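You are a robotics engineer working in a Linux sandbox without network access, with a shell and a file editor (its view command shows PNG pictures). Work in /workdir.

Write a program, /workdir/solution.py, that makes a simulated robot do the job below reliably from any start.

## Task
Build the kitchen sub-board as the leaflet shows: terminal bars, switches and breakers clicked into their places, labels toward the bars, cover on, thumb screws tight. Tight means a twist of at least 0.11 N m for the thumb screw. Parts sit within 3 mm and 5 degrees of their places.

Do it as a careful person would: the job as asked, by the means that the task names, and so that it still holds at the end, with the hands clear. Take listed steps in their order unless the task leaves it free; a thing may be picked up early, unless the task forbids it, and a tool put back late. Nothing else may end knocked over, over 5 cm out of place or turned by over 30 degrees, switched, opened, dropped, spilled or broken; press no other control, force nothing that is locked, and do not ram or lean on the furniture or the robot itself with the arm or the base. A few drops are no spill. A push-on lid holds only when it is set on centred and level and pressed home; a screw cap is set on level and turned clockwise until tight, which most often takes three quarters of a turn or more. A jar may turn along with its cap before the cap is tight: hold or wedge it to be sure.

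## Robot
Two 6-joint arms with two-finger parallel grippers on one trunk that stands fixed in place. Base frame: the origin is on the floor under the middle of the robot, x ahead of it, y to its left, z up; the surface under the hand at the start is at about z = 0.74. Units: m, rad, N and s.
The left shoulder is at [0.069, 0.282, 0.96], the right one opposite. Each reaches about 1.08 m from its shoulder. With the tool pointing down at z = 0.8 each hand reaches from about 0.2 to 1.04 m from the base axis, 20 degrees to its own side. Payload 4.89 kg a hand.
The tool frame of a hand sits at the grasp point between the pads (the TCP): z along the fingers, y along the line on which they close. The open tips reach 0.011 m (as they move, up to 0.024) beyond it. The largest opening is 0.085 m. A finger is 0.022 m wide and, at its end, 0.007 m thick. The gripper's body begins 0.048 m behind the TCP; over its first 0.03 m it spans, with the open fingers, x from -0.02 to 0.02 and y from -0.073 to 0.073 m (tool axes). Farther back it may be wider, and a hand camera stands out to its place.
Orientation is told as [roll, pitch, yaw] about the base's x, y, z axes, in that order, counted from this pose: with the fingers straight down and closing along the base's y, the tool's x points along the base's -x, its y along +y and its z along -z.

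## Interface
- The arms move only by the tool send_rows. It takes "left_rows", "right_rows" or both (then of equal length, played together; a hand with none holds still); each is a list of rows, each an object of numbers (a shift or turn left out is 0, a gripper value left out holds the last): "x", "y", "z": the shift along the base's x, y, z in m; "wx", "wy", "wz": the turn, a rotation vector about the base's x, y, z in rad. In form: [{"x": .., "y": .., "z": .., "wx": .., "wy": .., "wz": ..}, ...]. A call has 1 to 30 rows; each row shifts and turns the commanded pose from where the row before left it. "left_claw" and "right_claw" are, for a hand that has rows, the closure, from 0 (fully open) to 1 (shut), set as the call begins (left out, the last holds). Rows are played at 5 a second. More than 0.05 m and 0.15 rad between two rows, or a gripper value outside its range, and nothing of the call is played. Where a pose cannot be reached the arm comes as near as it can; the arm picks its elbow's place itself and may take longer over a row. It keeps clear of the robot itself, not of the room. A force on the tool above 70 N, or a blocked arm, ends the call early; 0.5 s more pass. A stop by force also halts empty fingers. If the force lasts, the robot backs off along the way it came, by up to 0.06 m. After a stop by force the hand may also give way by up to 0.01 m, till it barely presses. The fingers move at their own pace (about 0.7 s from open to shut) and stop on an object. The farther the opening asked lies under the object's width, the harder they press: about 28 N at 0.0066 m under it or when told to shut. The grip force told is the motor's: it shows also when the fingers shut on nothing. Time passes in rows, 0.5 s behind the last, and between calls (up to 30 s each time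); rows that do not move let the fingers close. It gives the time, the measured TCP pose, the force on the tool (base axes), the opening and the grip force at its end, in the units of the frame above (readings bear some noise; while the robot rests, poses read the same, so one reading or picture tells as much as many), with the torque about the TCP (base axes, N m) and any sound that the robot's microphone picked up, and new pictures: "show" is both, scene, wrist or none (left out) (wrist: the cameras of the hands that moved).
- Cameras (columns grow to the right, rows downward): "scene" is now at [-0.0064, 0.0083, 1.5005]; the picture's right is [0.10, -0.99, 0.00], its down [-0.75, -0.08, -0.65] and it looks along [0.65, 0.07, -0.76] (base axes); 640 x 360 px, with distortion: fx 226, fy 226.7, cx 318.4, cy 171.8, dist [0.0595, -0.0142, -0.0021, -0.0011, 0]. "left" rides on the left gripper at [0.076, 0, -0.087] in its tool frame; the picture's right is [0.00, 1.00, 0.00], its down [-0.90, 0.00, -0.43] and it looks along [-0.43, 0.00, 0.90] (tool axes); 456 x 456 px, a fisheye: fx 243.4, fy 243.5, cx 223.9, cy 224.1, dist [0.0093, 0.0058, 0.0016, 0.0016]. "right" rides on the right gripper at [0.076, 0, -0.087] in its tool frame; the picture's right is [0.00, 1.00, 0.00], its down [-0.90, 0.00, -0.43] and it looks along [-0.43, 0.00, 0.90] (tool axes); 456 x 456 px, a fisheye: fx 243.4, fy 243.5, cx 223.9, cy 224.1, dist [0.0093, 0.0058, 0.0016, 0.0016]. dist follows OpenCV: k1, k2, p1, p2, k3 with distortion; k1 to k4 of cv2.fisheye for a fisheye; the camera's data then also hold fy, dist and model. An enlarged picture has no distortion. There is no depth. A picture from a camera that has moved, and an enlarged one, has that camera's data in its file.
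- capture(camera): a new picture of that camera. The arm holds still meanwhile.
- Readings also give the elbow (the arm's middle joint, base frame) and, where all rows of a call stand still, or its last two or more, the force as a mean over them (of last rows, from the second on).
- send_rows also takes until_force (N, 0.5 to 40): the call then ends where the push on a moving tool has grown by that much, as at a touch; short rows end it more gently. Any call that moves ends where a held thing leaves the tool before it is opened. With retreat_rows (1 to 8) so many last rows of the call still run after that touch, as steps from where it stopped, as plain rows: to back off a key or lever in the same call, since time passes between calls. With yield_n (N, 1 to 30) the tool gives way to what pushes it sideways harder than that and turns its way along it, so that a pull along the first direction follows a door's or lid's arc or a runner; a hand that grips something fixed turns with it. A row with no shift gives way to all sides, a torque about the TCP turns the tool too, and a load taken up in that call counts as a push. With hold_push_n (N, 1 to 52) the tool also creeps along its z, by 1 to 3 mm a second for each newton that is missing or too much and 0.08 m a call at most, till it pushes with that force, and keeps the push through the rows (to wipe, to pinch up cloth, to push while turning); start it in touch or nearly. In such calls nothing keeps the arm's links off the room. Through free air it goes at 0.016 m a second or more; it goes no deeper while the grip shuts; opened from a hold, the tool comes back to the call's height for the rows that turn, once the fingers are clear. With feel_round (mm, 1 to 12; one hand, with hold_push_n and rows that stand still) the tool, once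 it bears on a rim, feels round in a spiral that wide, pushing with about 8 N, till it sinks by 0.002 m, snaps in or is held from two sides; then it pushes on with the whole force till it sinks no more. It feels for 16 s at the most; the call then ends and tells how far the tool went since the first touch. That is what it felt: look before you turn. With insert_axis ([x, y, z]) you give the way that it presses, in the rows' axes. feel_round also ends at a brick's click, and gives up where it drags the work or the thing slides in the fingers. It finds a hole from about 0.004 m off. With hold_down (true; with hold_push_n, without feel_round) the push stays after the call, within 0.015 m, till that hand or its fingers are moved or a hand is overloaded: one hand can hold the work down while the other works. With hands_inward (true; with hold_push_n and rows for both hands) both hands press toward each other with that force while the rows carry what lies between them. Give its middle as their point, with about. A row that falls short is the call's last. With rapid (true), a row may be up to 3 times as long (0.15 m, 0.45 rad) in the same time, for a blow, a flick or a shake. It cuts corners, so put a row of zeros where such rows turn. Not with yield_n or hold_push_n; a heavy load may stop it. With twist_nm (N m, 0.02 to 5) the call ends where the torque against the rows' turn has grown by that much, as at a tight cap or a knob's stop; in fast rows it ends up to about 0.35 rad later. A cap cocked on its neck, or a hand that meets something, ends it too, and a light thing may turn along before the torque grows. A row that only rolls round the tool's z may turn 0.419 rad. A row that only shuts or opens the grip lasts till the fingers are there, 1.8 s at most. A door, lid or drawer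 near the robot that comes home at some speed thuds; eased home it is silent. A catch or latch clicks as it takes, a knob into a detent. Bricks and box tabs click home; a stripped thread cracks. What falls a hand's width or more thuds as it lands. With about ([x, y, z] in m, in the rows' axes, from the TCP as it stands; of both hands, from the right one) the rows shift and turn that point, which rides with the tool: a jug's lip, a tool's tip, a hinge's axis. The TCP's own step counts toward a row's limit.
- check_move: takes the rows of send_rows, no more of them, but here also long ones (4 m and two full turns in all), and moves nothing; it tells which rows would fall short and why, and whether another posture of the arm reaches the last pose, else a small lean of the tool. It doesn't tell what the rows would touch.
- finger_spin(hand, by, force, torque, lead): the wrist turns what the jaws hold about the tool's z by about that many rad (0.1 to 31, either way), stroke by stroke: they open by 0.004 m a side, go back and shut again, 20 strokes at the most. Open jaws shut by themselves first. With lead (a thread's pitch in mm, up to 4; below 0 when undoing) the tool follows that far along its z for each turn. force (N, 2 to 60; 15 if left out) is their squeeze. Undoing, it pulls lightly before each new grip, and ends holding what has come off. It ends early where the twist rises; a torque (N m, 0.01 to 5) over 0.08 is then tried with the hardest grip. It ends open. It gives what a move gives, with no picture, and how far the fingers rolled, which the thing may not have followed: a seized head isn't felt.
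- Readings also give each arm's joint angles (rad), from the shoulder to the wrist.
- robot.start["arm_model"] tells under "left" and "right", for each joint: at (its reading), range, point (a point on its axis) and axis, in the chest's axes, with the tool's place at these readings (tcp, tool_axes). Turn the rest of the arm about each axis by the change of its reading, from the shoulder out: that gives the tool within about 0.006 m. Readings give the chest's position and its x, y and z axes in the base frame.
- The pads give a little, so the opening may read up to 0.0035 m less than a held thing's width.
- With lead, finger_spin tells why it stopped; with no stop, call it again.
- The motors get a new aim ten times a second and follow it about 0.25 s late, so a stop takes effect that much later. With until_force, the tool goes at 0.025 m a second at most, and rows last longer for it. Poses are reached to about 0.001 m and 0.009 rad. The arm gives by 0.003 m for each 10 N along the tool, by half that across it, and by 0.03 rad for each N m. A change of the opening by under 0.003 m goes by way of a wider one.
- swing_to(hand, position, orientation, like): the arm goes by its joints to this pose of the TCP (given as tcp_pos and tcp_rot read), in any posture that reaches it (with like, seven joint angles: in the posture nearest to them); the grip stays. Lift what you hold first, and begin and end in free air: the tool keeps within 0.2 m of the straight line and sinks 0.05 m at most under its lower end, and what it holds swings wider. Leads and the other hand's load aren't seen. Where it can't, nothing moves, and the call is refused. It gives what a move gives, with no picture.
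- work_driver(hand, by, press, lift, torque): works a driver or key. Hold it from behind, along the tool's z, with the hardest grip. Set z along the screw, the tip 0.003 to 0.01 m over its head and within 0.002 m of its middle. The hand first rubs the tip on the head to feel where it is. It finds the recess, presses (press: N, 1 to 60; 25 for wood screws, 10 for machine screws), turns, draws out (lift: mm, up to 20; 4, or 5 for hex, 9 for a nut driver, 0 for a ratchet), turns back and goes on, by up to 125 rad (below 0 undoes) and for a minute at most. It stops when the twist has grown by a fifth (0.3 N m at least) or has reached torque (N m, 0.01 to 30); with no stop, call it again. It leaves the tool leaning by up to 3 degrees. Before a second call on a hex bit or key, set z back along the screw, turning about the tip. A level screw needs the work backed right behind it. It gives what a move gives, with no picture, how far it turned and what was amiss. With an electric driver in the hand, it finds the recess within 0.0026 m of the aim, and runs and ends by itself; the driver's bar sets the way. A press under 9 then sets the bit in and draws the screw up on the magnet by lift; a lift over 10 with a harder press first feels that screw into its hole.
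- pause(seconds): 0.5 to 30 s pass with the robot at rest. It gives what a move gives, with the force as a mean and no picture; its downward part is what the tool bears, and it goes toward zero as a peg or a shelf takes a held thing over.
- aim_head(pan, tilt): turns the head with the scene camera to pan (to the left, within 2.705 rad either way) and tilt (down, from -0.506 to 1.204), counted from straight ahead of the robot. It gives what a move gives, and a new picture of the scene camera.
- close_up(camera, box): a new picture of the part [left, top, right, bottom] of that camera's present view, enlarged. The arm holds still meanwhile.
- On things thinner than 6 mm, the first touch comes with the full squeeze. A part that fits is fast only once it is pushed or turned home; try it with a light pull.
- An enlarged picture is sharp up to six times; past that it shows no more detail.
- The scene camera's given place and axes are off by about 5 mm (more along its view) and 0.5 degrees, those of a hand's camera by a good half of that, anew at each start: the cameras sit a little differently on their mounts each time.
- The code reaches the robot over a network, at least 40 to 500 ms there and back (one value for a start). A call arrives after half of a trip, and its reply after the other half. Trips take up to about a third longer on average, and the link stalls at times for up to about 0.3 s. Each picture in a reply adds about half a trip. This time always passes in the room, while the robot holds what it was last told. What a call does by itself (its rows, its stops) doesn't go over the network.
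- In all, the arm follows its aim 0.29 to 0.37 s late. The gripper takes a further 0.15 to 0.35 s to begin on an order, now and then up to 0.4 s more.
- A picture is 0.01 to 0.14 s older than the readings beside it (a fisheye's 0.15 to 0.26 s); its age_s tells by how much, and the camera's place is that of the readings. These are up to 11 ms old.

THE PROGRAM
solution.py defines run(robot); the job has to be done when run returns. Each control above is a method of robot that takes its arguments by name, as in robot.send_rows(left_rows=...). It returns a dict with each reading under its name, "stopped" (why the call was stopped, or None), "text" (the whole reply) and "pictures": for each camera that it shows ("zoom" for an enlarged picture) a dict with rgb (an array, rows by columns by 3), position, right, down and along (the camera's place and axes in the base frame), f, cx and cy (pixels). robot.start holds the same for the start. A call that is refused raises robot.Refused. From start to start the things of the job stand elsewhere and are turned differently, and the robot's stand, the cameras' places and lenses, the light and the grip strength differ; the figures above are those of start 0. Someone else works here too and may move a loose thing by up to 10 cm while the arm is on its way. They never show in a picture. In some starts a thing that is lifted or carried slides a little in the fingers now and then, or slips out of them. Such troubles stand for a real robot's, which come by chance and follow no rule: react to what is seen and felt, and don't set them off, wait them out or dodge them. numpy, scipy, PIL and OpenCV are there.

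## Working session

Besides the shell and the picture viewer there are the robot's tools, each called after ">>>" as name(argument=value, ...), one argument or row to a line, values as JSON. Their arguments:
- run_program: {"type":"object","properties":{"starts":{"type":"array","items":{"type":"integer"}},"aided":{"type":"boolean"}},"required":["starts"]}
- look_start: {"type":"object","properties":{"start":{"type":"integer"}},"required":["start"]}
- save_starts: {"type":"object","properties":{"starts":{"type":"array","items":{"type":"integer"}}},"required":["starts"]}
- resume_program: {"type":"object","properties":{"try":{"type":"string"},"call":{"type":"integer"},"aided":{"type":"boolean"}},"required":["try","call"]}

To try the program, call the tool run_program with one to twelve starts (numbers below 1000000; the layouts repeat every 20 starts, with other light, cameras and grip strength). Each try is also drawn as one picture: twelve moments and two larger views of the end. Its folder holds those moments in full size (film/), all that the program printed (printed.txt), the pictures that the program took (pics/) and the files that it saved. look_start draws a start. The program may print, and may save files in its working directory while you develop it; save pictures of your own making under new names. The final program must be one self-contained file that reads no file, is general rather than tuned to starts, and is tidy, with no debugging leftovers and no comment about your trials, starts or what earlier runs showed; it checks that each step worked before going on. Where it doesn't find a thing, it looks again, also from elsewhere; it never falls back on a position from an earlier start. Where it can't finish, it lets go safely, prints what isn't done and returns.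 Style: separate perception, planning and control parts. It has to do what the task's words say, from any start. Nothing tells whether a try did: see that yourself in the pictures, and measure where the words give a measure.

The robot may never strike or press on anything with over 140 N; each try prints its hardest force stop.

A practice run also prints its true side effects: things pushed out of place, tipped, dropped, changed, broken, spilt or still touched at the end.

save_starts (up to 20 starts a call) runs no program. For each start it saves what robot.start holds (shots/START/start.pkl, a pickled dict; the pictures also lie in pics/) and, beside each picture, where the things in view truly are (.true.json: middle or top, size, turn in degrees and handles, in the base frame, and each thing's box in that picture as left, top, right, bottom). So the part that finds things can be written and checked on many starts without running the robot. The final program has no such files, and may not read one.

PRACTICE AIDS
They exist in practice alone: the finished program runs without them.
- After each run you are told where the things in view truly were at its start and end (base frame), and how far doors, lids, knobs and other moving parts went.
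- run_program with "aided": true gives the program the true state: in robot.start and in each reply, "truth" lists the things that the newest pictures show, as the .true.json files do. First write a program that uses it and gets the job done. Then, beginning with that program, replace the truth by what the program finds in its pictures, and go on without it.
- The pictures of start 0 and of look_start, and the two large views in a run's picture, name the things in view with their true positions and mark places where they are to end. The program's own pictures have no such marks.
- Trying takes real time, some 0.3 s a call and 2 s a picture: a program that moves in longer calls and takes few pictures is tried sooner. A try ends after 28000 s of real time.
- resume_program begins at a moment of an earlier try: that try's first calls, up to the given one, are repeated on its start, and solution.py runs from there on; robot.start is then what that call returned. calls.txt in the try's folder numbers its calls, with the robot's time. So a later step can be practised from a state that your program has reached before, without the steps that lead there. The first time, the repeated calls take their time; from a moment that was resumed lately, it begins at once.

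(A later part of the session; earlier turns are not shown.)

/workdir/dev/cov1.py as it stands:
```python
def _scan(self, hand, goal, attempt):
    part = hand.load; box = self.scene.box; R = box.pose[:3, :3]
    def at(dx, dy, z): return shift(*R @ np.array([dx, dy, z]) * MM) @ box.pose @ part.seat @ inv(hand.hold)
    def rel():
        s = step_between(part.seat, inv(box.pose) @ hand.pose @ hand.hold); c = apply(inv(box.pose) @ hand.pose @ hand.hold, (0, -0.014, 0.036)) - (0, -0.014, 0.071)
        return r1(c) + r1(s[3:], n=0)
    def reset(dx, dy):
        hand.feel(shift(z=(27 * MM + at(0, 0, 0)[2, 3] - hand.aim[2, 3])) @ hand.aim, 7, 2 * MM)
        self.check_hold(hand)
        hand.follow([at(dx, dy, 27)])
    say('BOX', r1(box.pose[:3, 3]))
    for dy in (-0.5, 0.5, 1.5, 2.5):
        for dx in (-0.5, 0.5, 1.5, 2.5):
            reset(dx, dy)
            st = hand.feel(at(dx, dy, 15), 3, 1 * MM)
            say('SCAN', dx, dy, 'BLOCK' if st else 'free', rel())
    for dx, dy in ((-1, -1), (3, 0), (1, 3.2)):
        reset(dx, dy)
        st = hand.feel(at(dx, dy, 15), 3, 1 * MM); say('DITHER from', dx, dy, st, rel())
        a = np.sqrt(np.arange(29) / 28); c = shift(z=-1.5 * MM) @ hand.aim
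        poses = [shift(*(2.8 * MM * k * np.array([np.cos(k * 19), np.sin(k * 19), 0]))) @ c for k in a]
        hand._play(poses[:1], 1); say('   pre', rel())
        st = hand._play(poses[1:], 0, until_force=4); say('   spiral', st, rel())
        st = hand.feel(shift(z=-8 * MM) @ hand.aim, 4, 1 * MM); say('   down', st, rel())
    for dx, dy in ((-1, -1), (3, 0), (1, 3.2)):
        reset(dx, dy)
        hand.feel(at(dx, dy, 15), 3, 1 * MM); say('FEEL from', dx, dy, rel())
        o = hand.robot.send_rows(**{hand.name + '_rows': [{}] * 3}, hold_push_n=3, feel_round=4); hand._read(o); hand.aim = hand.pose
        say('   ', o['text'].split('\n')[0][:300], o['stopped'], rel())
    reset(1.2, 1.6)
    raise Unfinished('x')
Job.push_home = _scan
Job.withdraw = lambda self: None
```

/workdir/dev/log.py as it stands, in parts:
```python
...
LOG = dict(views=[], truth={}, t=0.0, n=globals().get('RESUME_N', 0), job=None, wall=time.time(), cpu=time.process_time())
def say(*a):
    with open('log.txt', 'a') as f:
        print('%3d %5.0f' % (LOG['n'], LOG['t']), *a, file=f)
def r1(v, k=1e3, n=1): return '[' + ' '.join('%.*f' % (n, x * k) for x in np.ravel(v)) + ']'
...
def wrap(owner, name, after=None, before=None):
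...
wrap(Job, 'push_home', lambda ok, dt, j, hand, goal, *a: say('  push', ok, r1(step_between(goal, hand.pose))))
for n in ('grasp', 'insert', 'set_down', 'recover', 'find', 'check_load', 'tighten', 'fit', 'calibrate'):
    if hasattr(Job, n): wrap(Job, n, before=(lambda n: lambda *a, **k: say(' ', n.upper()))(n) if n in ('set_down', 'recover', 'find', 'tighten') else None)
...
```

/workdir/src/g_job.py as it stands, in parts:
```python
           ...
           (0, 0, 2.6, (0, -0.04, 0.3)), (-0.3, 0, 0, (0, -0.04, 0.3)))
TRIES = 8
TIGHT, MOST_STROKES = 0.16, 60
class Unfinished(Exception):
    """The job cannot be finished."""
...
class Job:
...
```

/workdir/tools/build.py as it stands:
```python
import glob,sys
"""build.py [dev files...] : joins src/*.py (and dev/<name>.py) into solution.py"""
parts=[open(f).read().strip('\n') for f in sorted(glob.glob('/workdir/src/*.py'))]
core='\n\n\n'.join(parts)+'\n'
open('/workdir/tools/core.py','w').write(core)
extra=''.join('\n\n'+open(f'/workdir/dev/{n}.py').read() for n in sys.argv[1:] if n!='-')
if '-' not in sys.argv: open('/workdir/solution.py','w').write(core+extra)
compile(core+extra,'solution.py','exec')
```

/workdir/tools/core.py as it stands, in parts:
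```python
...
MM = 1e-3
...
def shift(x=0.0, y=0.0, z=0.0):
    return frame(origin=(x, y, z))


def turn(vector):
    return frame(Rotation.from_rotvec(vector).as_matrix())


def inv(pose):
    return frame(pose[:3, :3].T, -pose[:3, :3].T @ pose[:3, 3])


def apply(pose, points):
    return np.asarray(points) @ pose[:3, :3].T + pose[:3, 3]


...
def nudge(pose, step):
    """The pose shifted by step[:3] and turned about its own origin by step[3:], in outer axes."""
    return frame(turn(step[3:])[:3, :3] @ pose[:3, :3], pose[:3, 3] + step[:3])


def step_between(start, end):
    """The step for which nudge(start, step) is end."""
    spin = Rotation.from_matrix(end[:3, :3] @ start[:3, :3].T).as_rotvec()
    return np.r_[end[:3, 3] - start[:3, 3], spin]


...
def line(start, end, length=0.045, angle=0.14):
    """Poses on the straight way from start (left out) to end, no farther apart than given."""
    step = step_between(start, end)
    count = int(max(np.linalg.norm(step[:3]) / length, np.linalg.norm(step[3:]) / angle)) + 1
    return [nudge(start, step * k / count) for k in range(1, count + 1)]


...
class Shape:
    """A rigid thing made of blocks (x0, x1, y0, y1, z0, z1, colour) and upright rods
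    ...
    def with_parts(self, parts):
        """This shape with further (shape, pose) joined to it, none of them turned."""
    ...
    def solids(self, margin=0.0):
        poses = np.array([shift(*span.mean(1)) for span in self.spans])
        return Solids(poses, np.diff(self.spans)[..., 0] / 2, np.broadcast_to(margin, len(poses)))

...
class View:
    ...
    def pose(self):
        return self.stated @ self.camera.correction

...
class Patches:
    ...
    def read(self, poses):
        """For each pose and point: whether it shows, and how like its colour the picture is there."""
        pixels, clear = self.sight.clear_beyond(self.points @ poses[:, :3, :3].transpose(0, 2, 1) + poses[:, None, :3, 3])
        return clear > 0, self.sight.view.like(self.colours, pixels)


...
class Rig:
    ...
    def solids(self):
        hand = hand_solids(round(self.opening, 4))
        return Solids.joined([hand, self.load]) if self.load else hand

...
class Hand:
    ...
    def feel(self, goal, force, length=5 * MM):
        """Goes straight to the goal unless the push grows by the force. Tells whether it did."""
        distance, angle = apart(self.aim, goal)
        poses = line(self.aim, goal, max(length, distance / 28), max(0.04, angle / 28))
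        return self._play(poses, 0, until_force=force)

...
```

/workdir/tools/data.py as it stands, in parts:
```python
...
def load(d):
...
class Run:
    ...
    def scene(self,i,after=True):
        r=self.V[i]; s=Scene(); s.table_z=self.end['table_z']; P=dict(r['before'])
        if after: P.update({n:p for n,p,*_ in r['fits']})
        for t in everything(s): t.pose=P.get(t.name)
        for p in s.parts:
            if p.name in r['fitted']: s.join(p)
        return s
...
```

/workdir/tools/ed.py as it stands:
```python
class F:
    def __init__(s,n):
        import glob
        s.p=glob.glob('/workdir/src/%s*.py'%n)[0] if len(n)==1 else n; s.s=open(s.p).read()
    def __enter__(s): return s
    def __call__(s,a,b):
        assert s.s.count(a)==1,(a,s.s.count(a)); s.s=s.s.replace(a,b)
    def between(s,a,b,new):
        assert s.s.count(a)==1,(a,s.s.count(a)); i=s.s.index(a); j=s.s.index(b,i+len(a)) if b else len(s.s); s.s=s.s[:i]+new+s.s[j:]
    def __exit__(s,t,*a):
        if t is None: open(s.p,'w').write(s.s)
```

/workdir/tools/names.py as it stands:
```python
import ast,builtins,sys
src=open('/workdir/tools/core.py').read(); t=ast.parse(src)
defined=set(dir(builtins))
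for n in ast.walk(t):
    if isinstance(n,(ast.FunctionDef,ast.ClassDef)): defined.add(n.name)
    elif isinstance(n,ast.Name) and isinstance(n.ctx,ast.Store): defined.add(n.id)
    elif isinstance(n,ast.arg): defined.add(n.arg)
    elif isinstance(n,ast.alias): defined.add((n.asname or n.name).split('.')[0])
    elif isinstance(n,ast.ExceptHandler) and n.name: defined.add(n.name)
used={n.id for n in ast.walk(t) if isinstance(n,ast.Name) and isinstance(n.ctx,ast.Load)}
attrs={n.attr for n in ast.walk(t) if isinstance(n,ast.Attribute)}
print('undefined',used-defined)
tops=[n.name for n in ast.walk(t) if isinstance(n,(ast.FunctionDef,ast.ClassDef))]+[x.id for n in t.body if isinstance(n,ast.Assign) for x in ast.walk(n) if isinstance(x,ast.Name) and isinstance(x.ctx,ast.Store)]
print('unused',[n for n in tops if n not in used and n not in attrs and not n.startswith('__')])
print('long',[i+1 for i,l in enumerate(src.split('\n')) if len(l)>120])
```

```bash
cd /workdir && PYTHONPATH=tools python - <<'E'
from ed import F
with F('a') as r:
    r('''    (x, y, radius, z0, z1, colour), given in millimetres. Its edges are sampled at spacing."""

    def __init__(self, blocks=(), rods=(), spacing=2.0):
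        self.pieces = list(blocks), list(rods)
''','''    (x, y, radius, z0, z1, colour), given in millimetres. Its edges are sampled at spacing,
    but for those of the vague blocks, whose places are known only roughly."""

    def __init__(self, blocks=(), rods=(), spacing=2.0, vague=()):
        self.pieces = list(blocks), list(rods), list(vague)
        blocks = [*blocks, *vague]
''')
    r.between('    def with_parts(','    def solids(','''    def with_part(self, shape, pose, loosely):
        """This shape with another joined to it, not turned. Of one that sits loosely, the blocks are vague."""
        blocks, rods, vague = map(list, self.pieces)
        x, y, z = pose[:3, 3] / MM
        (vague if loosely else blocks).extend((*np.add(b[:6], (x, x, y, y, z, z)), b[6]) for b in shape.pieces[0])
        rods.extend((*np.add(r[:5], (x, y, 0, z, z)), r[5]) for r in shape.pieces[1])
        return Shape(blocks, rods, self.spacing / MM, vague)

''')
    r('itertools.product(self.blocks, range(3)):','itertools.product(self.blocks[:len(self.pieces[0])], range(3)):')
with F('b') as r:
    r('push=22, pull=5','push=18, pull=5')
    r('lead_in=(0, 0, 25 * MM), push=3','lead_in=(0, 0, 27 * MM), push=3')
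with F('d') as r:
    r('self.box.shape.with_parts([(part.shape, part.seat)])','self.box.shape.with_part(part.shape, part.seat, loosely=not part.pull)')
    r('and angle * part.shape.radius < 4 * MM','and angle < (0.08 if part.symmetry <= 2 else 0.15)')
with F('f') as r:
    r('''        self.opening = reply[f"{self.name}_opening"]
''','''        self.opening = reply[f"{self.name}_opening"]
        self.pressing = np.linalg.norm(reply[f"{self.name}_force"]) > 8
''')
    r.between('        # The arm scatters about','        for sound in','''        self._correct_aim(bool(reply["stopped"]), np.any(steps))
''')
    r('''    def _play(self''','''    def _correct_aim(self, stopped, has_moved):
        """The arm scatters about its aim and gives under load, so a reading corrects the aim only in part,
        unless the rows were cut short."""
        scatter = step_between(self.aim, self.pose)
        fell_short = np.linalg.norm(scatter[:3]) > 6 * MM or np.linalg.norm(scatter[3:]) > 0.03
        if stopped or not self.pressing:
            self.aim = nudge(self.aim, scatter * (1 if stopped or fell_short else 0.2 * has_moved))

    def _play(self''')
    r('''    def spread(self''','''    def press(self, z, force):
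        """Pushes straight down with the force, towards the height z, and then takes the pressure off."""
        if not self.feel(shift(z=z - (4 + 0.7 * force) * MM - self.aim[2, 3]) @ self.aim, force, 0.15 * MM * force):
            self._play(line(self.aim, self.pose, 5 * MM), 1)

    def grope(self, radius):
        """Slides the load, lightly pressed, along a spiral until it drops in and meets a side."""
        start = shift(z=-1.5 * MM) @ self.aim
        self._play([start], 1)
        spiral = [shift(*apply(turn(Z * 19 * share), X * radius * share)) @ start for share in np.linspace(0, 1, 30) ** 0.5]
        if not self._play(spiral[1:], 0, until_force=4):
            self._play([shift(z=1.5 * MM) @ start], 1)

    def spread(self''')
with F('g') as r:
    r('''        force = part.push * (1 + 0.07 * attempt)
        hand.feel(shift(z=-(4 + 0.7 * force) * MM) @ goal, force, 0.13 * MM * force)
''','''        force = part.push * (1 + 0.07 * attempt)
        hand.press(goal[2, 3], force)
        for _ in range(0 if part.pull else 2):
            if hand.pose[2, 3] - goal[2, 3] > 2.5 * MM:
                hand.grope(2.8 * MM)
                hand.press(goal[2, 3], force)
''')
E
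python - <<'E'
import re
s=open('/workdir/dev/cov1.py').read()
s=s.replace("def _scan(self, hand, goal, attempt):\n","_push = Job.push_home\ndef _scan(self, hand, goal, attempt):\n    if hand.load.name != 'cover' or LOG.get('scanned'): return _push(self, hand, goal, attempt)\n    LOG['scanned'] = 1\n")
s=s.replace("for dy in (-0.5, 0.5, 1.5, 2.5):","for dy in (-1, 0, 1, 2):").replace("for dx in (-0.5, 0.5, 1.5, 2.5):","for dx in (-1, 0, 1, 2):")
s=s.replace("((-1, -1), (3, 0), (1, 3.2))","((-1.5, -1.5), (2.5, 0), (0.5, 2.7))")
s=s.replace("    reset(1.2, 1.6)\n    raise Unfinished('x')\n","    reset(0, 0)\n    return False\n").replace("Job.withdraw = lambda self: None\n","")
open('/workdir/dev/cov1.py','w').write(s)
s=open('/workdir/dev/log.py').read()
s=s.replace("for n in ('grasp'","wrap(Hand, 'press', lambda r, dt, h, z, f: say('  pressed %.1f' % ((h.pose[2, 3] - z) * 1e3), r1(step_between(h.load.seat, inv(LOG['job'].scene.box.pose) @ h.load.pose)[:3])))\nfor n in ('grasp'")
open('/workdir/dev/log.py','w').write(s)
E
sed -i 's/^TRIES = 8/TRIES = 4/' src/g_job.py; python tools/build.py log cov1; python tools/names.py
```

```text
undefined set()
unused ['run']
long [594, 951, 1282, 1438, 1723, 1831]
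```

>>> run_program(
  starts=[216,303,309],
  aided=true,
)

```text
start 216: the program ran to its end; ended at 1373 s after 614 calls; force stops 0; side effects: none; picture: runs/017_start216/film.png
truly, at the start (base frame, m): sub-board back box middle [0.577, 0.061, 0.775], turned -88.0 degrees; sub-board cover middle [0.452, 0.427, 0.775], turned -67.0 degrees; red main switch middle [0.547, -0.374, 0.784], turned 38.0 degrees; grey trip switch middle [0.442, -0.311, 0.784], turned 123.0 degrees; purple hob breaker middle [0.547, -0.229, 0.787], turned -92.0 degrees; orange oven breaker middle [0.689, -0.172, 0.787], turned -92.0 degrees; teal socket breaker middle [0.545, -0.291, 0.787], turned -92.0 degrees; yellow light breaker middle [0.687, -0.234, 0.787], turned -92.0 degrees; blue terminal bar middle [0.73, 0.47, 0.761], turned 92.0 degrees; green terminal bar middle [0.61, 0.521, 0.761], turned -139.0 degrees; thumb screw middle [0.705, 0.156, 0.754], turned -24.0 degrees; thumb screw middle [0.523, 0.251, 0.754], turned -160.0 degrees; sub-board parts board middle [0.617, -0.232, 0.744], turned -92.0 degrees; sub-board parts board middle [0.605, 0.402, 0.753], turned -82.0 degrees
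truly, at the end (base frame, m): sub-board back box middle [0.577, 0.061, 0.775], turned -88.0 degrees; sub-board cover middle [0.577, 0.06, 0.802], turned -88.0 degrees; red main switch middle [0.561, 0.114, 0.802], turned -88.0 degrees; grey trip switch middle [0.562, 0.078, 0.802], turned -88.0 degrees; purple hob breaker middle [0.563, 0.051, 0.802], turned -88.0 degrees; orange oven breaker middle [0.563, 0.034, 0.802], turned -88.0 degrees; teal socket breaker middle [0.564, 0.016, 0.802], turned -88.0 degrees; yellow light breaker middle [0.564, -0.002, 0.802], turned -88.0 degrees; blue terminal bar middle [0.63, 0.104, 0.777], turned -88.0 degrees; green terminal bar middle [0.633, 0.02, 0.777], turned 92.0 degrees; thumb screw middle [0.56, 0.156, 0.814], turned -90.0 degrees; thumb screw middle [0.565, -0.036, 0.814], turned 46.0 degrees; blue hinge carton middle [0.53, -0.78, 0.749], turned 86.0 degrees; brown spares box left inner wall middle [0.651, -0.805, 0.741], turned to 0.0 degrees (shut 90.0, open 0.0)
truly, parts that move: brown spares box left inner wall turns from 90 (shut) to 0 (open) degrees: 0 at the start, 0 to 0 on the way, 0 at the end; brown spares box tuck flap turns from 90 (shut) to 0 (open) degrees: -0 at the start, -0 to -0 on the way, -0 at the end; brown spares box lid turns from 90 (shut) to 0 (open) degrees: -0 at the start, -0 to -0 on the way, -0 at the end; brown spares box left lid wing turns from 90 (shut) to 0 (open) degrees: 0 at the start, 0 to 0 on the way, 0 at the end; brown spares box left back ear turns from 90 (shut) to 0 (open) degrees: 0 at the start, 0 to 0 on the way, 0 at the end
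The sub-board is built.

start 303: the program ran to its end; ended at 2314 s after 1033 calls; force stops 0; side effects: none; picture: runs/017_start303/film.png
truly, at the start (base frame, m): sub-board back box middle [0.627, -0.033, 0.775], turned -110.0 degrees; sub-board cover middle [0.592, 0.28, 0.776], turned 104.0 degrees; red main switch middle [0.721, -0.443, 0.787], turned 157.0 degrees; grey trip switch middle [0.533, -0.464, 0.787], turned 75.0 degrees; purple hob breaker middle [0.585, -0.36, 0.787], turned -85.0 degrees; orange oven breaker middle [0.719, -0.286, 0.787], turned -85.0 degrees; teal socket breaker middle [0.591, -0.422, 0.787], turned -85.0 degrees; yellow light breaker middle [0.725, -0.348, 0.787], turned -85.0 degrees; blue terminal bar middle [0.812, 0.206, 0.761], turned 3.0 degrees; green terminal bar middle [0.844, 0.281, 0.758], turned -136.0 degrees; thumb screw middle [0.753, 0.441, 0.754], turned -177.0 degrees; thumb screw middle [0.872, 0.207, 0.754], turned 101.0 degrees; sub-board parts board middle [0.655, -0.354, 0.744], turned -85.0 degrees; sub-board parts board middle [0.675, 0.275, 0.753], turned -90.0 degrees; brown spares box left lid wing middle [0.789, -0.709, 0.741], turned to 0.0 degrees (shut 90.0, open 0.0)
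truly, at the end (base frame, m): sub-board back box middle [0.63, -0.03, 0.775], turned -111.0 degrees; sub-board cover middle [0.381, 0.151, 0.767], turned -180.0 degrees; red main switch middle [0.636, 0.027, 0.803], turned -111.0 degrees; grey trip switch middle [0.623, -0.008, 0.802], turned -111.0 degrees; purple hob breaker middle [0.614, -0.033, 0.802], turned -111.0 degrees; orange oven breaker middle [0.607, -0.05, 0.802], turned -111.0 degrees; teal socket breaker middle [0.601, -0.066, 0.802], turned -111.0 degrees; yellow light breaker middle [0.593, -0.086, 0.802], turned -111.0 degrees; blue terminal bar middle [0.697, -0.011, 0.777], turned -112.0 degrees; green terminal bar middle [0.666, -0.089, 0.777], turned 69.0 degrees; thumb screw middle [0.753, 0.441, 0.754], turned -177.0 degrees; thumb screw middle [0.872, 0.207, 0.754], turned 101.0 degrees; blue hinge carton middle [0.58, -0.88, 0.749], turned 86.0 degrees
truly, parts that move: brown spares box left lid wing turns from 90 (shut) to 0 (open) degrees: 0 at the start, 0 to 0 on the way, 0 at the end; brown spares box tuck flap turns from 90 (shut) to 0 (open) degrees: -0 at the start, -0 to -0 on the way, -0 at the end; brown spares box lid turns from 90 (shut) to 0 (open) degrees: -0 at the start, -0 to -0 on the way, -0 at the end; brown spares box left back ear turns from 90 (shut) to 0 (open) degrees: 0 at the start, 0 to 0 on the way, 0 at the end
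fitting the cover: it does not go into its seat
fitting the cover: it does not go into its seat
fitting the cover: it does not go into its seat
fitting the cover: it does not go into its seat
Given up: fitting the cover
Not done: fitting the cover; fitting the first thumb screw; fitting the second thumb screw; tightening the first thumb screw; tightening the second thumb screw

start 309: the program ran to its end; ended at 1575 s after 690 calls; force stops 0; side effects: none; picture: runs/017_start309/film.png
truly, at the start (base frame, m): sub-board back box middle [0.588, 0.023, 0.775], turned -174.0 degrees; sub-board cover middle [0.596, 0.391, 0.776], turned 45.0 degrees; red main switch middle [0.733, -0.469, 0.778], turned -91.0 degrees; grey trip switch middle [0.577, -0.2, 0.787], turned 145.0 degrees; purple hob breaker middle [0.587, -0.306, 0.787], turned -85.0 degrees; orange oven breaker middle [0.721, -0.231, 0.787], turned -85.0 degrees; teal socket breaker middle [0.592, -0.368, 0.787], turned -85.0 degrees; yellow light breaker middle [0.726, -0.293, 0.787], turned -85.0 degrees; blue terminal bar middle [0.788, 0.072, 0.752], turned 6.0 degrees; green terminal bar middle [0.756, 0.182, 0.758], turned 81.0 degrees; thumb screw middle [0.777, 0.324, 0.763], turned -177.0 degrees; thumb screw middle [0.845, 0.342, 0.754], turned 3.0 degrees; sub-board parts board middle [0.657, -0.299, 0.744], turned -85.0 degrees; sub-board parts board middle [0.664, 0.329, 0.753], turned -90.0 degrees; sub-board leaflet middle [0.937, 0.036, 0.873], turned -90.0 degrees
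truly, at the end (base frame, m): sub-board back box middle [0.591, 0.017, 0.775], turned -178.0 degrees; sub-board cover middle [0.591, 0.017, 0.802], turned -178.0 degrees; red main switch middle [0.645, 0.033, 0.802], turned -178.0 degrees; grey trip switch middle [0.609, 0.032, 0.802], turned -178.0 degrees; purple hob breaker middle [0.582, 0.031, 0.802], turned -178.0 degrees; orange oven breaker middle [0.564, 0.03, 0.802], turned -178.0 degrees; teal socket breaker middle [0.547, 0.03, 0.802], turned -178.0 degrees; yellow light breaker middle [0.529, 0.029, 0.803], turned -178.0 degrees; blue terminal bar middle [0.635, -0.037, 0.777], turned 2.0 degrees; green terminal bar middle [0.551, -0.039, 0.777], turned -178.0 degrees; thumb screw middle [0.687, 0.034, 0.814], turned -164.0 degrees; thumb screw middle [0.495, 0.028, 0.814], turned -53.0 degrees; blue hinge carton middle [0.58, -0.83, 0.749], turned 86.0 degrees
truly, parts that move: brown spares box tuck flap turns from 90 (shut) to 0 (open) degrees: -0 at the start, -0 to -0 on the way, -0 at the end; brown spares box left lid wing turns from 90 (shut) to 0 (open) degrees: 0 at the start, 0 to 0 on the way, 0 at the end; brown spares box lid turns from 90 (shut) to 0 (open) degrees: -0 at the start, -0 to -0 on the way, -0 at the end; brown spares box left back ear turns from 90 (shut) to 0 (open) degrees: 0 at the start, 0 to 0 on the way, 0 at the end
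fitting the second thumb screw: it is not in its seat
The sub-board is built.
```

```bash
cd /workdir; for s in 216 303 309; do echo "--- $s"; grep -h "SCAN" runs/017_start$s/log.txt | awk '{printf "%s,%s %s %s %s %s %s | ", $4,$5,$6,$7,$8,$9,$12; if (NR%4==0) print ""}' | sed 's/\[//g; s/\]/ /g' | cut -c1-220;  grep -h "DITHER\|  pre \|spiral\|  down\|FEEL\|felt\|cpu" runs/017_start$s/log.txt | cut -c11-330; done
```

```text
--- 216
-1,-1 BLOCK -0.6 -1.5 21.2 4  | 0,-1 BLOCK -0.1 -1.0 21.0 -2  | 1,-1 BLOCK 0.6 -0.8 18.5 -2  | 2,-1 BLOCK 1.8 -1.2 20.8 -1  | 
-1,0 free -0.6 0.2 15.0 -2  | 0,0 free 0.5 0.1 16.1 -2  | 1,0 free 0.6 -0.7 16.9 -3  | 2,0 BLOCK 1.6 0.5 20.8 0  | 
-1,1 BLOCK -0.6 0.6 21.0 3  | 0,1 BLOCK -0.6 0.6 21.6 -6  | 1,1 BLOCK 1.0 1.4 22.2 5  | 2,1 BLOCK 2.3 0.8 21.9 -6  | 
-1,2 BLOCK -0.2 2.0 22.3 1  | 0,2 BLOCK -0.7 2.6 21.4 -4  | 1,2 BLOCK 1.5 1.2 21.5 1  | 2,2 BLOCK 1.6 1.9 21.3 -4  | 
DITHER from -1.5 -1.5 True [-1.7 -1.1 20.8][5 -3 -2]
   pre [-1.7 -0.8 19.2][5 -3 -1]
   spiral True [-0.8 -0.8 19.4][5 -2 -1]
   down True [-0.8 -1.0 14.9][10 -1 -1]
DITHER from 2.5 0 True [2.9 -0.7 20.9][-6 5 1]
   pre [2.8 -1.0 20.5][-9 10 1]
   spiral True [2.7 -1.1 20.0][-2 9 3]
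   down True [2.8 -0.9 19.6][-2 7 3]
DITHER from 0.5 2.7 True [0.1 1.1 21.8][-1 -5 0]
   pre [0.1 0.9 21.2][-5 -2 -1]
   spiral True [0.7 0.6 19.8][-0 -2 -4]
   down True [1.1 0.6 17.9][-3 -2 0]
FEEL from -1.5 -1.5 [-0.0 -0.5 21.2][-1 -6 -1]
FEEL from 2.5 0 [2.3 -0.1 20.4][-1 6 2]
FEEL from 0.5 2.7 [0.8 2.2 22.3][-5 -8 -3]
cpu 353 wall 1370
--- 303
-1,-1 BLOCK -1.2 -0.9 22.6 -0  | 0,-1 free -0.5 -0.8 14.9 -1  | 1,-1 free 1.1 -0.7 13.8 -1  | 2,-1 free 2.0 -0.2 15.7 2  | 
-1,0 BLOCK -1.3 -0.1 21.0 0  | 0,0 free -0.8 0.6 14.4 -1  | 1,0 free 0.5 -0.1 14.7 6  | 2,0 free 2.1 0.6 14.2 -1  | 
-1,1 BLOCK -0.3 0.9 21.7 -2  | 0,1 BLOCK -0.4 1.1 22.1 -3  | 1,1 BLOCK 1.0 1.5 22.5 2  | 2,1 BLOCK 2.5 1.6 24.4 -1  | 
-1,2 BLOCK -0.3 1.7 23.4 -6  | 0,2 BLOCK -1.1 1.4 23.5 0  | 1,2 BLOCK 1.6 2.4 24.1 3  | 2,2 BLOCK 1.8 1.7 22.9 -1  | 
DITHER from -1.5 -1.5 True [-0.6 -0.2 22.3][4 -10 -0]
   pre [-1.2 -1.0 22.5][-2 -8 1]
   spiral True [-0.5 -1.1 22.1][3 -10 2]
   down True [0.1 -1.0 17.9][4 -12 2]
DITHER from 2.5 0 True [1.9 -0.2 22.9][-5 8 3]
   pre [1.9 -0.1 21.7][-5 8 3]
   spiral True [2.1 -1.2 22.0][-1 10 1]
   down True [2.3 -1.0 14.1][-5 8 1]
DITHER from 0.5 2.7 True [0.1 2.0 23.4][-2 1 3]
   pre [0.9 1.8 23.3][-7 1 3]
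   spiral True [2.0 1.2 22.1][-3 -8 -3]
   down True [2.0 1.1 19.8][-9 -14 -2]
FEEL from -1.5 -1.5 [-0.0 -0.7 23.4][9 6 3]
FEEL from 2.5 0 [2.6 0.1 24.2][-3 2 -3]
FEEL from 0.5 2.7 [0.3 2.4 23.5][-5 -0 -1]
 cpu 586 wall 2274
--- 309
-1,-1 BLOCK -1.6 -1.2 23.2 -3  | 0,-1 BLOCK 0.1 -0.6 21.4 2  | 1,-1 BLOCK 1.3 -1.1 23.2 3  | 2,-1 BLOCK 3.1 -0.9 23.3 -5  | 
-1,0 BLOCK -1.3 0.2 22.9 -0  | 0,0 free -0.5 -0.1 15.2 0  | 1,0 free 1.0 -0.1 15.1 1  | 2,0 BLOCK 1.6 0.6 21.1 -1  | 
-1,1 free -0.1 0.1 14.1 -1  | 0,1 free 0.2 1.2 14.5 4  | 1,1 free 0.4 1.1 15.6 -7  | 2,1 BLOCK 1.7 0.8 21.2 -9  | 
-1,2 BLOCK -0.4 1.4 22.5 -3  | 0,2 BLOCK -0.1 2.4 23.2 -2  | 1,2 BLOCK 1.2 2.9 23.8 1  | 2,2 BLOCK 2.4 1.4 23.1 -9  | 
DITHER from -1.5 -1.5 True [-2.1 -1.4 23.1][4 1 -3]
   pre [-2.0 -1.3 22.8][2 -2 -1]
   spiral True [-1.3 0.5 22.1][-1 -6 -3]
   down True [-1.3 0.9 22.4][-3 -4 -3]
DITHER from 2.5 0 True [2.2 -0.2 21.7][-1 8 5]
   pre [1.8 -0.0 21.3][3 13 5]
   spiral True [1.5 -0.6 18.7][13 4 3]
   down False [1.7 -0.4 12.6][11 6 1]
DITHER from 0.5 2.7 True [1.1 2.0 23.2][-10 -4 2]
   pre [1.2 1.9 23.0][-14 -7 4]
   spiral True [1.6 0.6 21.6][-9 -9 4]
   down True [1.5 0.8 21.8][-7 -5 -1]
FEEL from -1.5 -1.5 [-1.5 -1.7 23.6][1 4 2]
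FEEL from 2.5 0 [2.1 0.7 22.4][-1 -1 -0]
FEEL from 0.5 2.7 [0.6 3.6 22.0][-2 2 0]
cpu 374 wall 1506
```

```bash
cd /workdir && for s in 216 303 309; do echo "--- $s"; grep -h -A2 "FEEL" runs/017_start$s/log.txt | grep -v "FEEL\|^--" | cut -c11-420 | grep -v "^ *[lr] " ; done; echo; awk '/FEEL from 0.5/{f=1} f' runs/017_start216/log.txt | grep -v "claw\|held True\|see back\|see cover" | cut -c1-150 | sed -n 4,70p
```

```text
--- 216
    t: 789.8 stopped in row 3 (left hand): it sank and bears again, or is held from two sides; the commanded pose is now the measured one [-0.4 -0.0 0.3][-30 -3 10]
    t: 809.5 stopped in row 3 (left hand): it sank and bears again, or is held from two sides; the commanded pose is now the measured one [1.0 -0.1 17.8][-29 39 -7]
    t: 822.5 stopped in row 3 (left hand): it sank and bears again, or is held from two sides; the commanded pose is now the measured one [-1.0 0.5 17.4][-30 44 -3]
--- 303
    t: 1110.4 stopped in row 3 (left hand): it sank and bears again, or is held from two sides; the commanded pose is now the measured one [-2.0 0.4 17.9][-22 -33 -5]
    t: 1125.3 stopped in row 3 (left hand): it sank and bears again, or is held from two sides; the commanded pose is now the measured one [-0.8 -0.4 5.7][-1 -27 -1]
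    t: 1143.4 stopped in row 3 (left hand): it sank and bears again, or is held from two sides; the commanded pose is now the measured one [-0.7 0.3 6.1][-8 -17 2]
--- 309
    t: 879.2 None [-0.0 -4.0 22.2][2 1 65]
    t: 890.4 stopped in row 3 (left hand): it sank and bears again, or is held from two sides; the commanded pose is now the measured one [0.9 0.0 16.5][-14 75 2]
    t: 909.1 stopped in row 3 (left hand): it sank and bears again, or is held from two sides; the commanded pose is now the measured one [0.0 -0.0 0.5][-21 10 3]

370   824     l 6 {'until_force': 7} [615.7 57.5 866.7] F [0 0 -2] Tz -0.01 w14.1 g30  
373   828     l 1 {'until_force': 4} [615.1 58.5 867.3] F [-1 0 -2] Tz -0.01 w14.1 g31  
376   830     l 1 {'until_force': 4} [614.5 60.8 866.6] F [0 0 -2] Tz 0.00 w14.1 g29  
377   836     l 28 {'until_force': 3.21} [615.4 61.4 845.1] F [-0 -1 -1] Tz 0.01 w14.1 g30 25: F changed by as much as was asked; t 
377   836   pressed 1.0 [-1.1 0.9 1.1]
377   836   push True [0.4 1.3 1.0 -2.6 -5.9 1.5]
381   841   JOIN cover [1.9 -0.0 0.7 -47.4 -0.2 3.0]
381   841 == fitting the first thumb screw
381   841   plan left seat w18/32 tcp [0 0 39] z [0.00 0.00 -1.00] lean 0.08/0.00 roll 0.1/-0.8 4s
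384   853   see first thu v117 e0.56 c0.85 s1.0 [704.5 155.6 752.2] y24.5 t4.3 | true d[-0.5 -0.4 -1.8] y-24 t0
386   855   see first thu v118 e0.83 c0.81 s1.0 [704.5 155.3 752.3] y24.5 t4.4 | true d[-0.5 -0.7 -1.7] y-24 t0
387   857     l 2 {'until_force': 4} [707.4 153.0 795.1] F [-1 -0 -0] Tz -0.02 w32.1 g0  
388   858     l 4 {'until_force': 4} [705.7 154.7 777.1] F [-0 -0 0] Tz -0.02 w32.1 g0  
390   862     l 6 {'until_force': 8} [705.7 154.3 802.3] F [-0 -1 0] Tz -0.01 w18.5 g30  
392   867   see first thu v119 e0.85 c0.71 s1.0 [558.5 154.6 878.8] y-28.1 t0.0 | true d[0.5 -0.4 -2.2] y-76 t4
395   874     l 10 {'until_force': 4} [560.7 155.9 855.4] F [-0 -1 -1] Tz -0.04 w18.5 g30  
396   874   see first thu v121 e0.87 c0.72 s1.0 [561.6 154.9 830.2] y-28.1 t0.0 | true d[0.6 -0.1 -1.8] y-76 t5
398   877     l 1 {'until_force': 4} [559.4 155.1 855.5] F [0 -0 0] Tz 0.03 w18.5 g30  
399   880     l 29 {'until_force': 3.0} [559.9 155.2 851.1] F [0 1 1] Tz -0.02 w18.5 g30 13: F changed by as much as was asked; t 
399   880   pressed 7.9 [1.1 0.4 7.9]
401   886     l 29 {'until_force': 4} [558.1 154.4 849.9] F [1 4 0] Tz 0.00 w18.5 g30 24: F changed by as much as was asked; t 
402   887     l 29 {'until_force': 3.0} [557.9 154.1 850.2] F [1 3 0] Tz 0.01 w18.5 g30 3: F changed by as much as was asked; th 
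402   887   pressed 7.0 [1.8 -1.8 7.0]
404   890     l 29 {'until_force': 4} [558.0 154.3 850.0] F [0 1 2] Tz 0.01 w18.5 g30 4: F changed by as much as was asked; th 
405   892     l 29 {'until_force': 3.0} [558.4 155.1 848.1] F [1 0 1] Tz -0.01 w18.5 g30 6: F changed by as much as was asked; th 
405   892   pressed 4.9 [1.1 -1.4 4.9]
406   893     l 5 {'until_force': 7} [558.1 154.9 855.6] F [-0 1 -1] Tz -0.01 w18.5 g30  
406   893   push False [-1.5 -1.5 12.4 2.2 2.7 -1.9]
407   894     l 1 {'until_force': 4} [559.3 155.5 855.8] F [1 0 -1] Tz 0.04 w18.5 g30  
408   894   see first thu v123 e0.88 c0.72 s1.0 [560.1 154.0 830.7] y-26.9 t0.0 | true d[0.1 -1.0 -2.3] y-75 t5
410   897     l 1 {'until_force': 4} [559.3 156.3 855.7] F [0 1 -0] Tz -0.01 w18.5 g30  
411   902     l 29 {'until_force': 3.21} [559.0 156.5 843.5] F [0 1 -0] Tz 0.01 w18.5 g30 21: F changed by as much as was asked; t 
411   902   pressed 0.1 [-0.0 -0.2 0.2]
411   902   push True [-0.4 0.0 0.1 -1.0 -5.0 4.1]
415   907   see first thu v125 e0.66 c0.80 s1.0 [559.4 155.2 818.1] y-26.9 t0.0 | true d[0.4 -0.8 -0.9] y-73 t0
415   907   JOIN first thumb screw [-1.1 -0.5 0.4 4.4 -0.2 13.1]
415   907 == fitting the second thumb screw
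415   907   plan left seat w18/32 tcp [0 0 39] z [0.00 0.00 -1.00] lean 0.07/0.00 roll 0.3/-0.5 2s
418   918   see second th v126 e0.64 c0.77 s1.0 [521.2 248.7 760.2] y11.6 t4.1 | true d[-1.8 -2.3 6.2] y-160 t0
420   920   see second th v127 e0.73 c0.78 s1.0 [520.8 249.5 754.5] y10.6 t8.3 | true d[-2.2 -1.5 0.5] y-160 t0
420   920   plan left seat w18/32 tcp [0 0 39] z [0.00 0.00 -1.00] lean 0.15/0.00 roll 1.3/-0.5 2s
422   927   see second th v128 e0.65 c0.76 s1.0 [520.6 249.5 754.5] y10.6 t8.3 | true d[-2.4 -1.5 0.5] y-160 t0
424   929   see second th v129 e0.79 c0.72 s1.0 [520.4 249.5 754.5] y10.6 t8.2 | true d[-2.6 -1.5 0.5] y-160 t0
425   930     l 2 {'until_force': 4} [525.2 254.0 797.0] F [1 0 0] Tz 0.01 w32.6 g0  
426   932     l 4 {'until_force': 4} [523.2 252.0 779.9] F [-0 1 0] Tz 0.02 w32.6 g0  
428   936     l 6 {'until_force': 8} [523.1 251.9 804.0] F [0 -0 -0] Tz 0.01 w18.4 g30  
431   945   see second th v130 e0.66 c0.71 s1.0 [569.2 -38.7 878.4] y-117.5 t0.0 | true d[-0.8 1.3 -0.6] y74 t8
434   954     l 10 {'until_force': 4} [566.6 -36.6 856.2] F [-1 -0 0] Tz -0.01 w18.4 g30  
435   954   see second th v132 e0.73 c0.65 s1.0 [566.9 -37.0 830.3] y-118.5 t0.0 | true d[-0.1 1.0 -0.7] y73 t7
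437   956     l 1 {'until_force': 4} [566.6 -36.7 856.3] F [-0 -0 0] Tz 0.01 w18.4 g30  
438   959     l 29 {'until_force': 3.0} [565.9 -36.0 850.5] F [-0 0 -0] Tz 0.01 w18.4 g30 13: F changed by as much as was asked; t 
438   959   pressed 6.5 [0.1 -0.6 6.5]
440   962     l 29 {'until_force': 4} [566.4 -36.1 850.4] F [0 1 3] Tz 0.00 w18.3 g30 6: F changed by as much as was asked; th 
441   963     l 28 {'until_force': 3.0} [566.1 -35.7 850.5] F [0 1 0] Tz -0.01 w18.3 g30 2: F changed by as much as was asked; th 
441   963   pressed 6.5 [-0.1 -0.4 6.5]
443   965     l 29 {'until_force': 4} [565.4 -35.5 850.3] F [-0 0 4] Tz 0.00 w18.3 g30 3: F changed by as much as was asked; th 
444   966     l 28 {'until_force': 3.0} [565.5 -35.5 850.4] F [1 1 1] Tz 0.01 w18.3 g30 2: F changed by as much as was asked; th 
444   966   pressed 6.4 [-0.3 -1.0 6.4]
445   968     l 4 {'until_force': 7} [566.3 -35.9 856.4] F [1 0 1] Tz 0.00 w18.3 g29  
445   968   push False [-0.1 -0.1 12.4 1.2 4.7 -3.4]
446   969     l 1 {'until_force': 4} [566.0 -36.0 856.5] F [0 -0 -0] Tz 0.00 w18.3 g29  
447   969   see second th v134 e0.74 c0.66 s1.0 [566.6 -36.8 830.4] y-117.9 t0.0 | true d[-0.4 0.2 -0.6] y74 t6
449   971     l 1 {'until_force': 4} [566.2 -35.8 856.4] F [1 -0 -1] Tz 0.02 w18.3 g29  
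450   974     l 29 {'until_force': 3.21} [566.3 -35.9 850.3] F [-0 -0 -0] Tz 0.02 w18.3 g30 15: F changed by as much as was asked; t 
450   974   pressed 6.1 [0.4 -0.1 6.1]
452   978     l 29 {'until_force': 4} [566.2 -36.1 850.2] F [0 3 2] Tz 0.04 w18.3 g30 10: F changed by as much as was asked; t 
453   980     l 26 {'until_force': 3.21} [566.2 -36.1 850.3] F [-0 3 1] Tz 0.01 w18.3 g30 3: F changed by as much as was asked; th 
```

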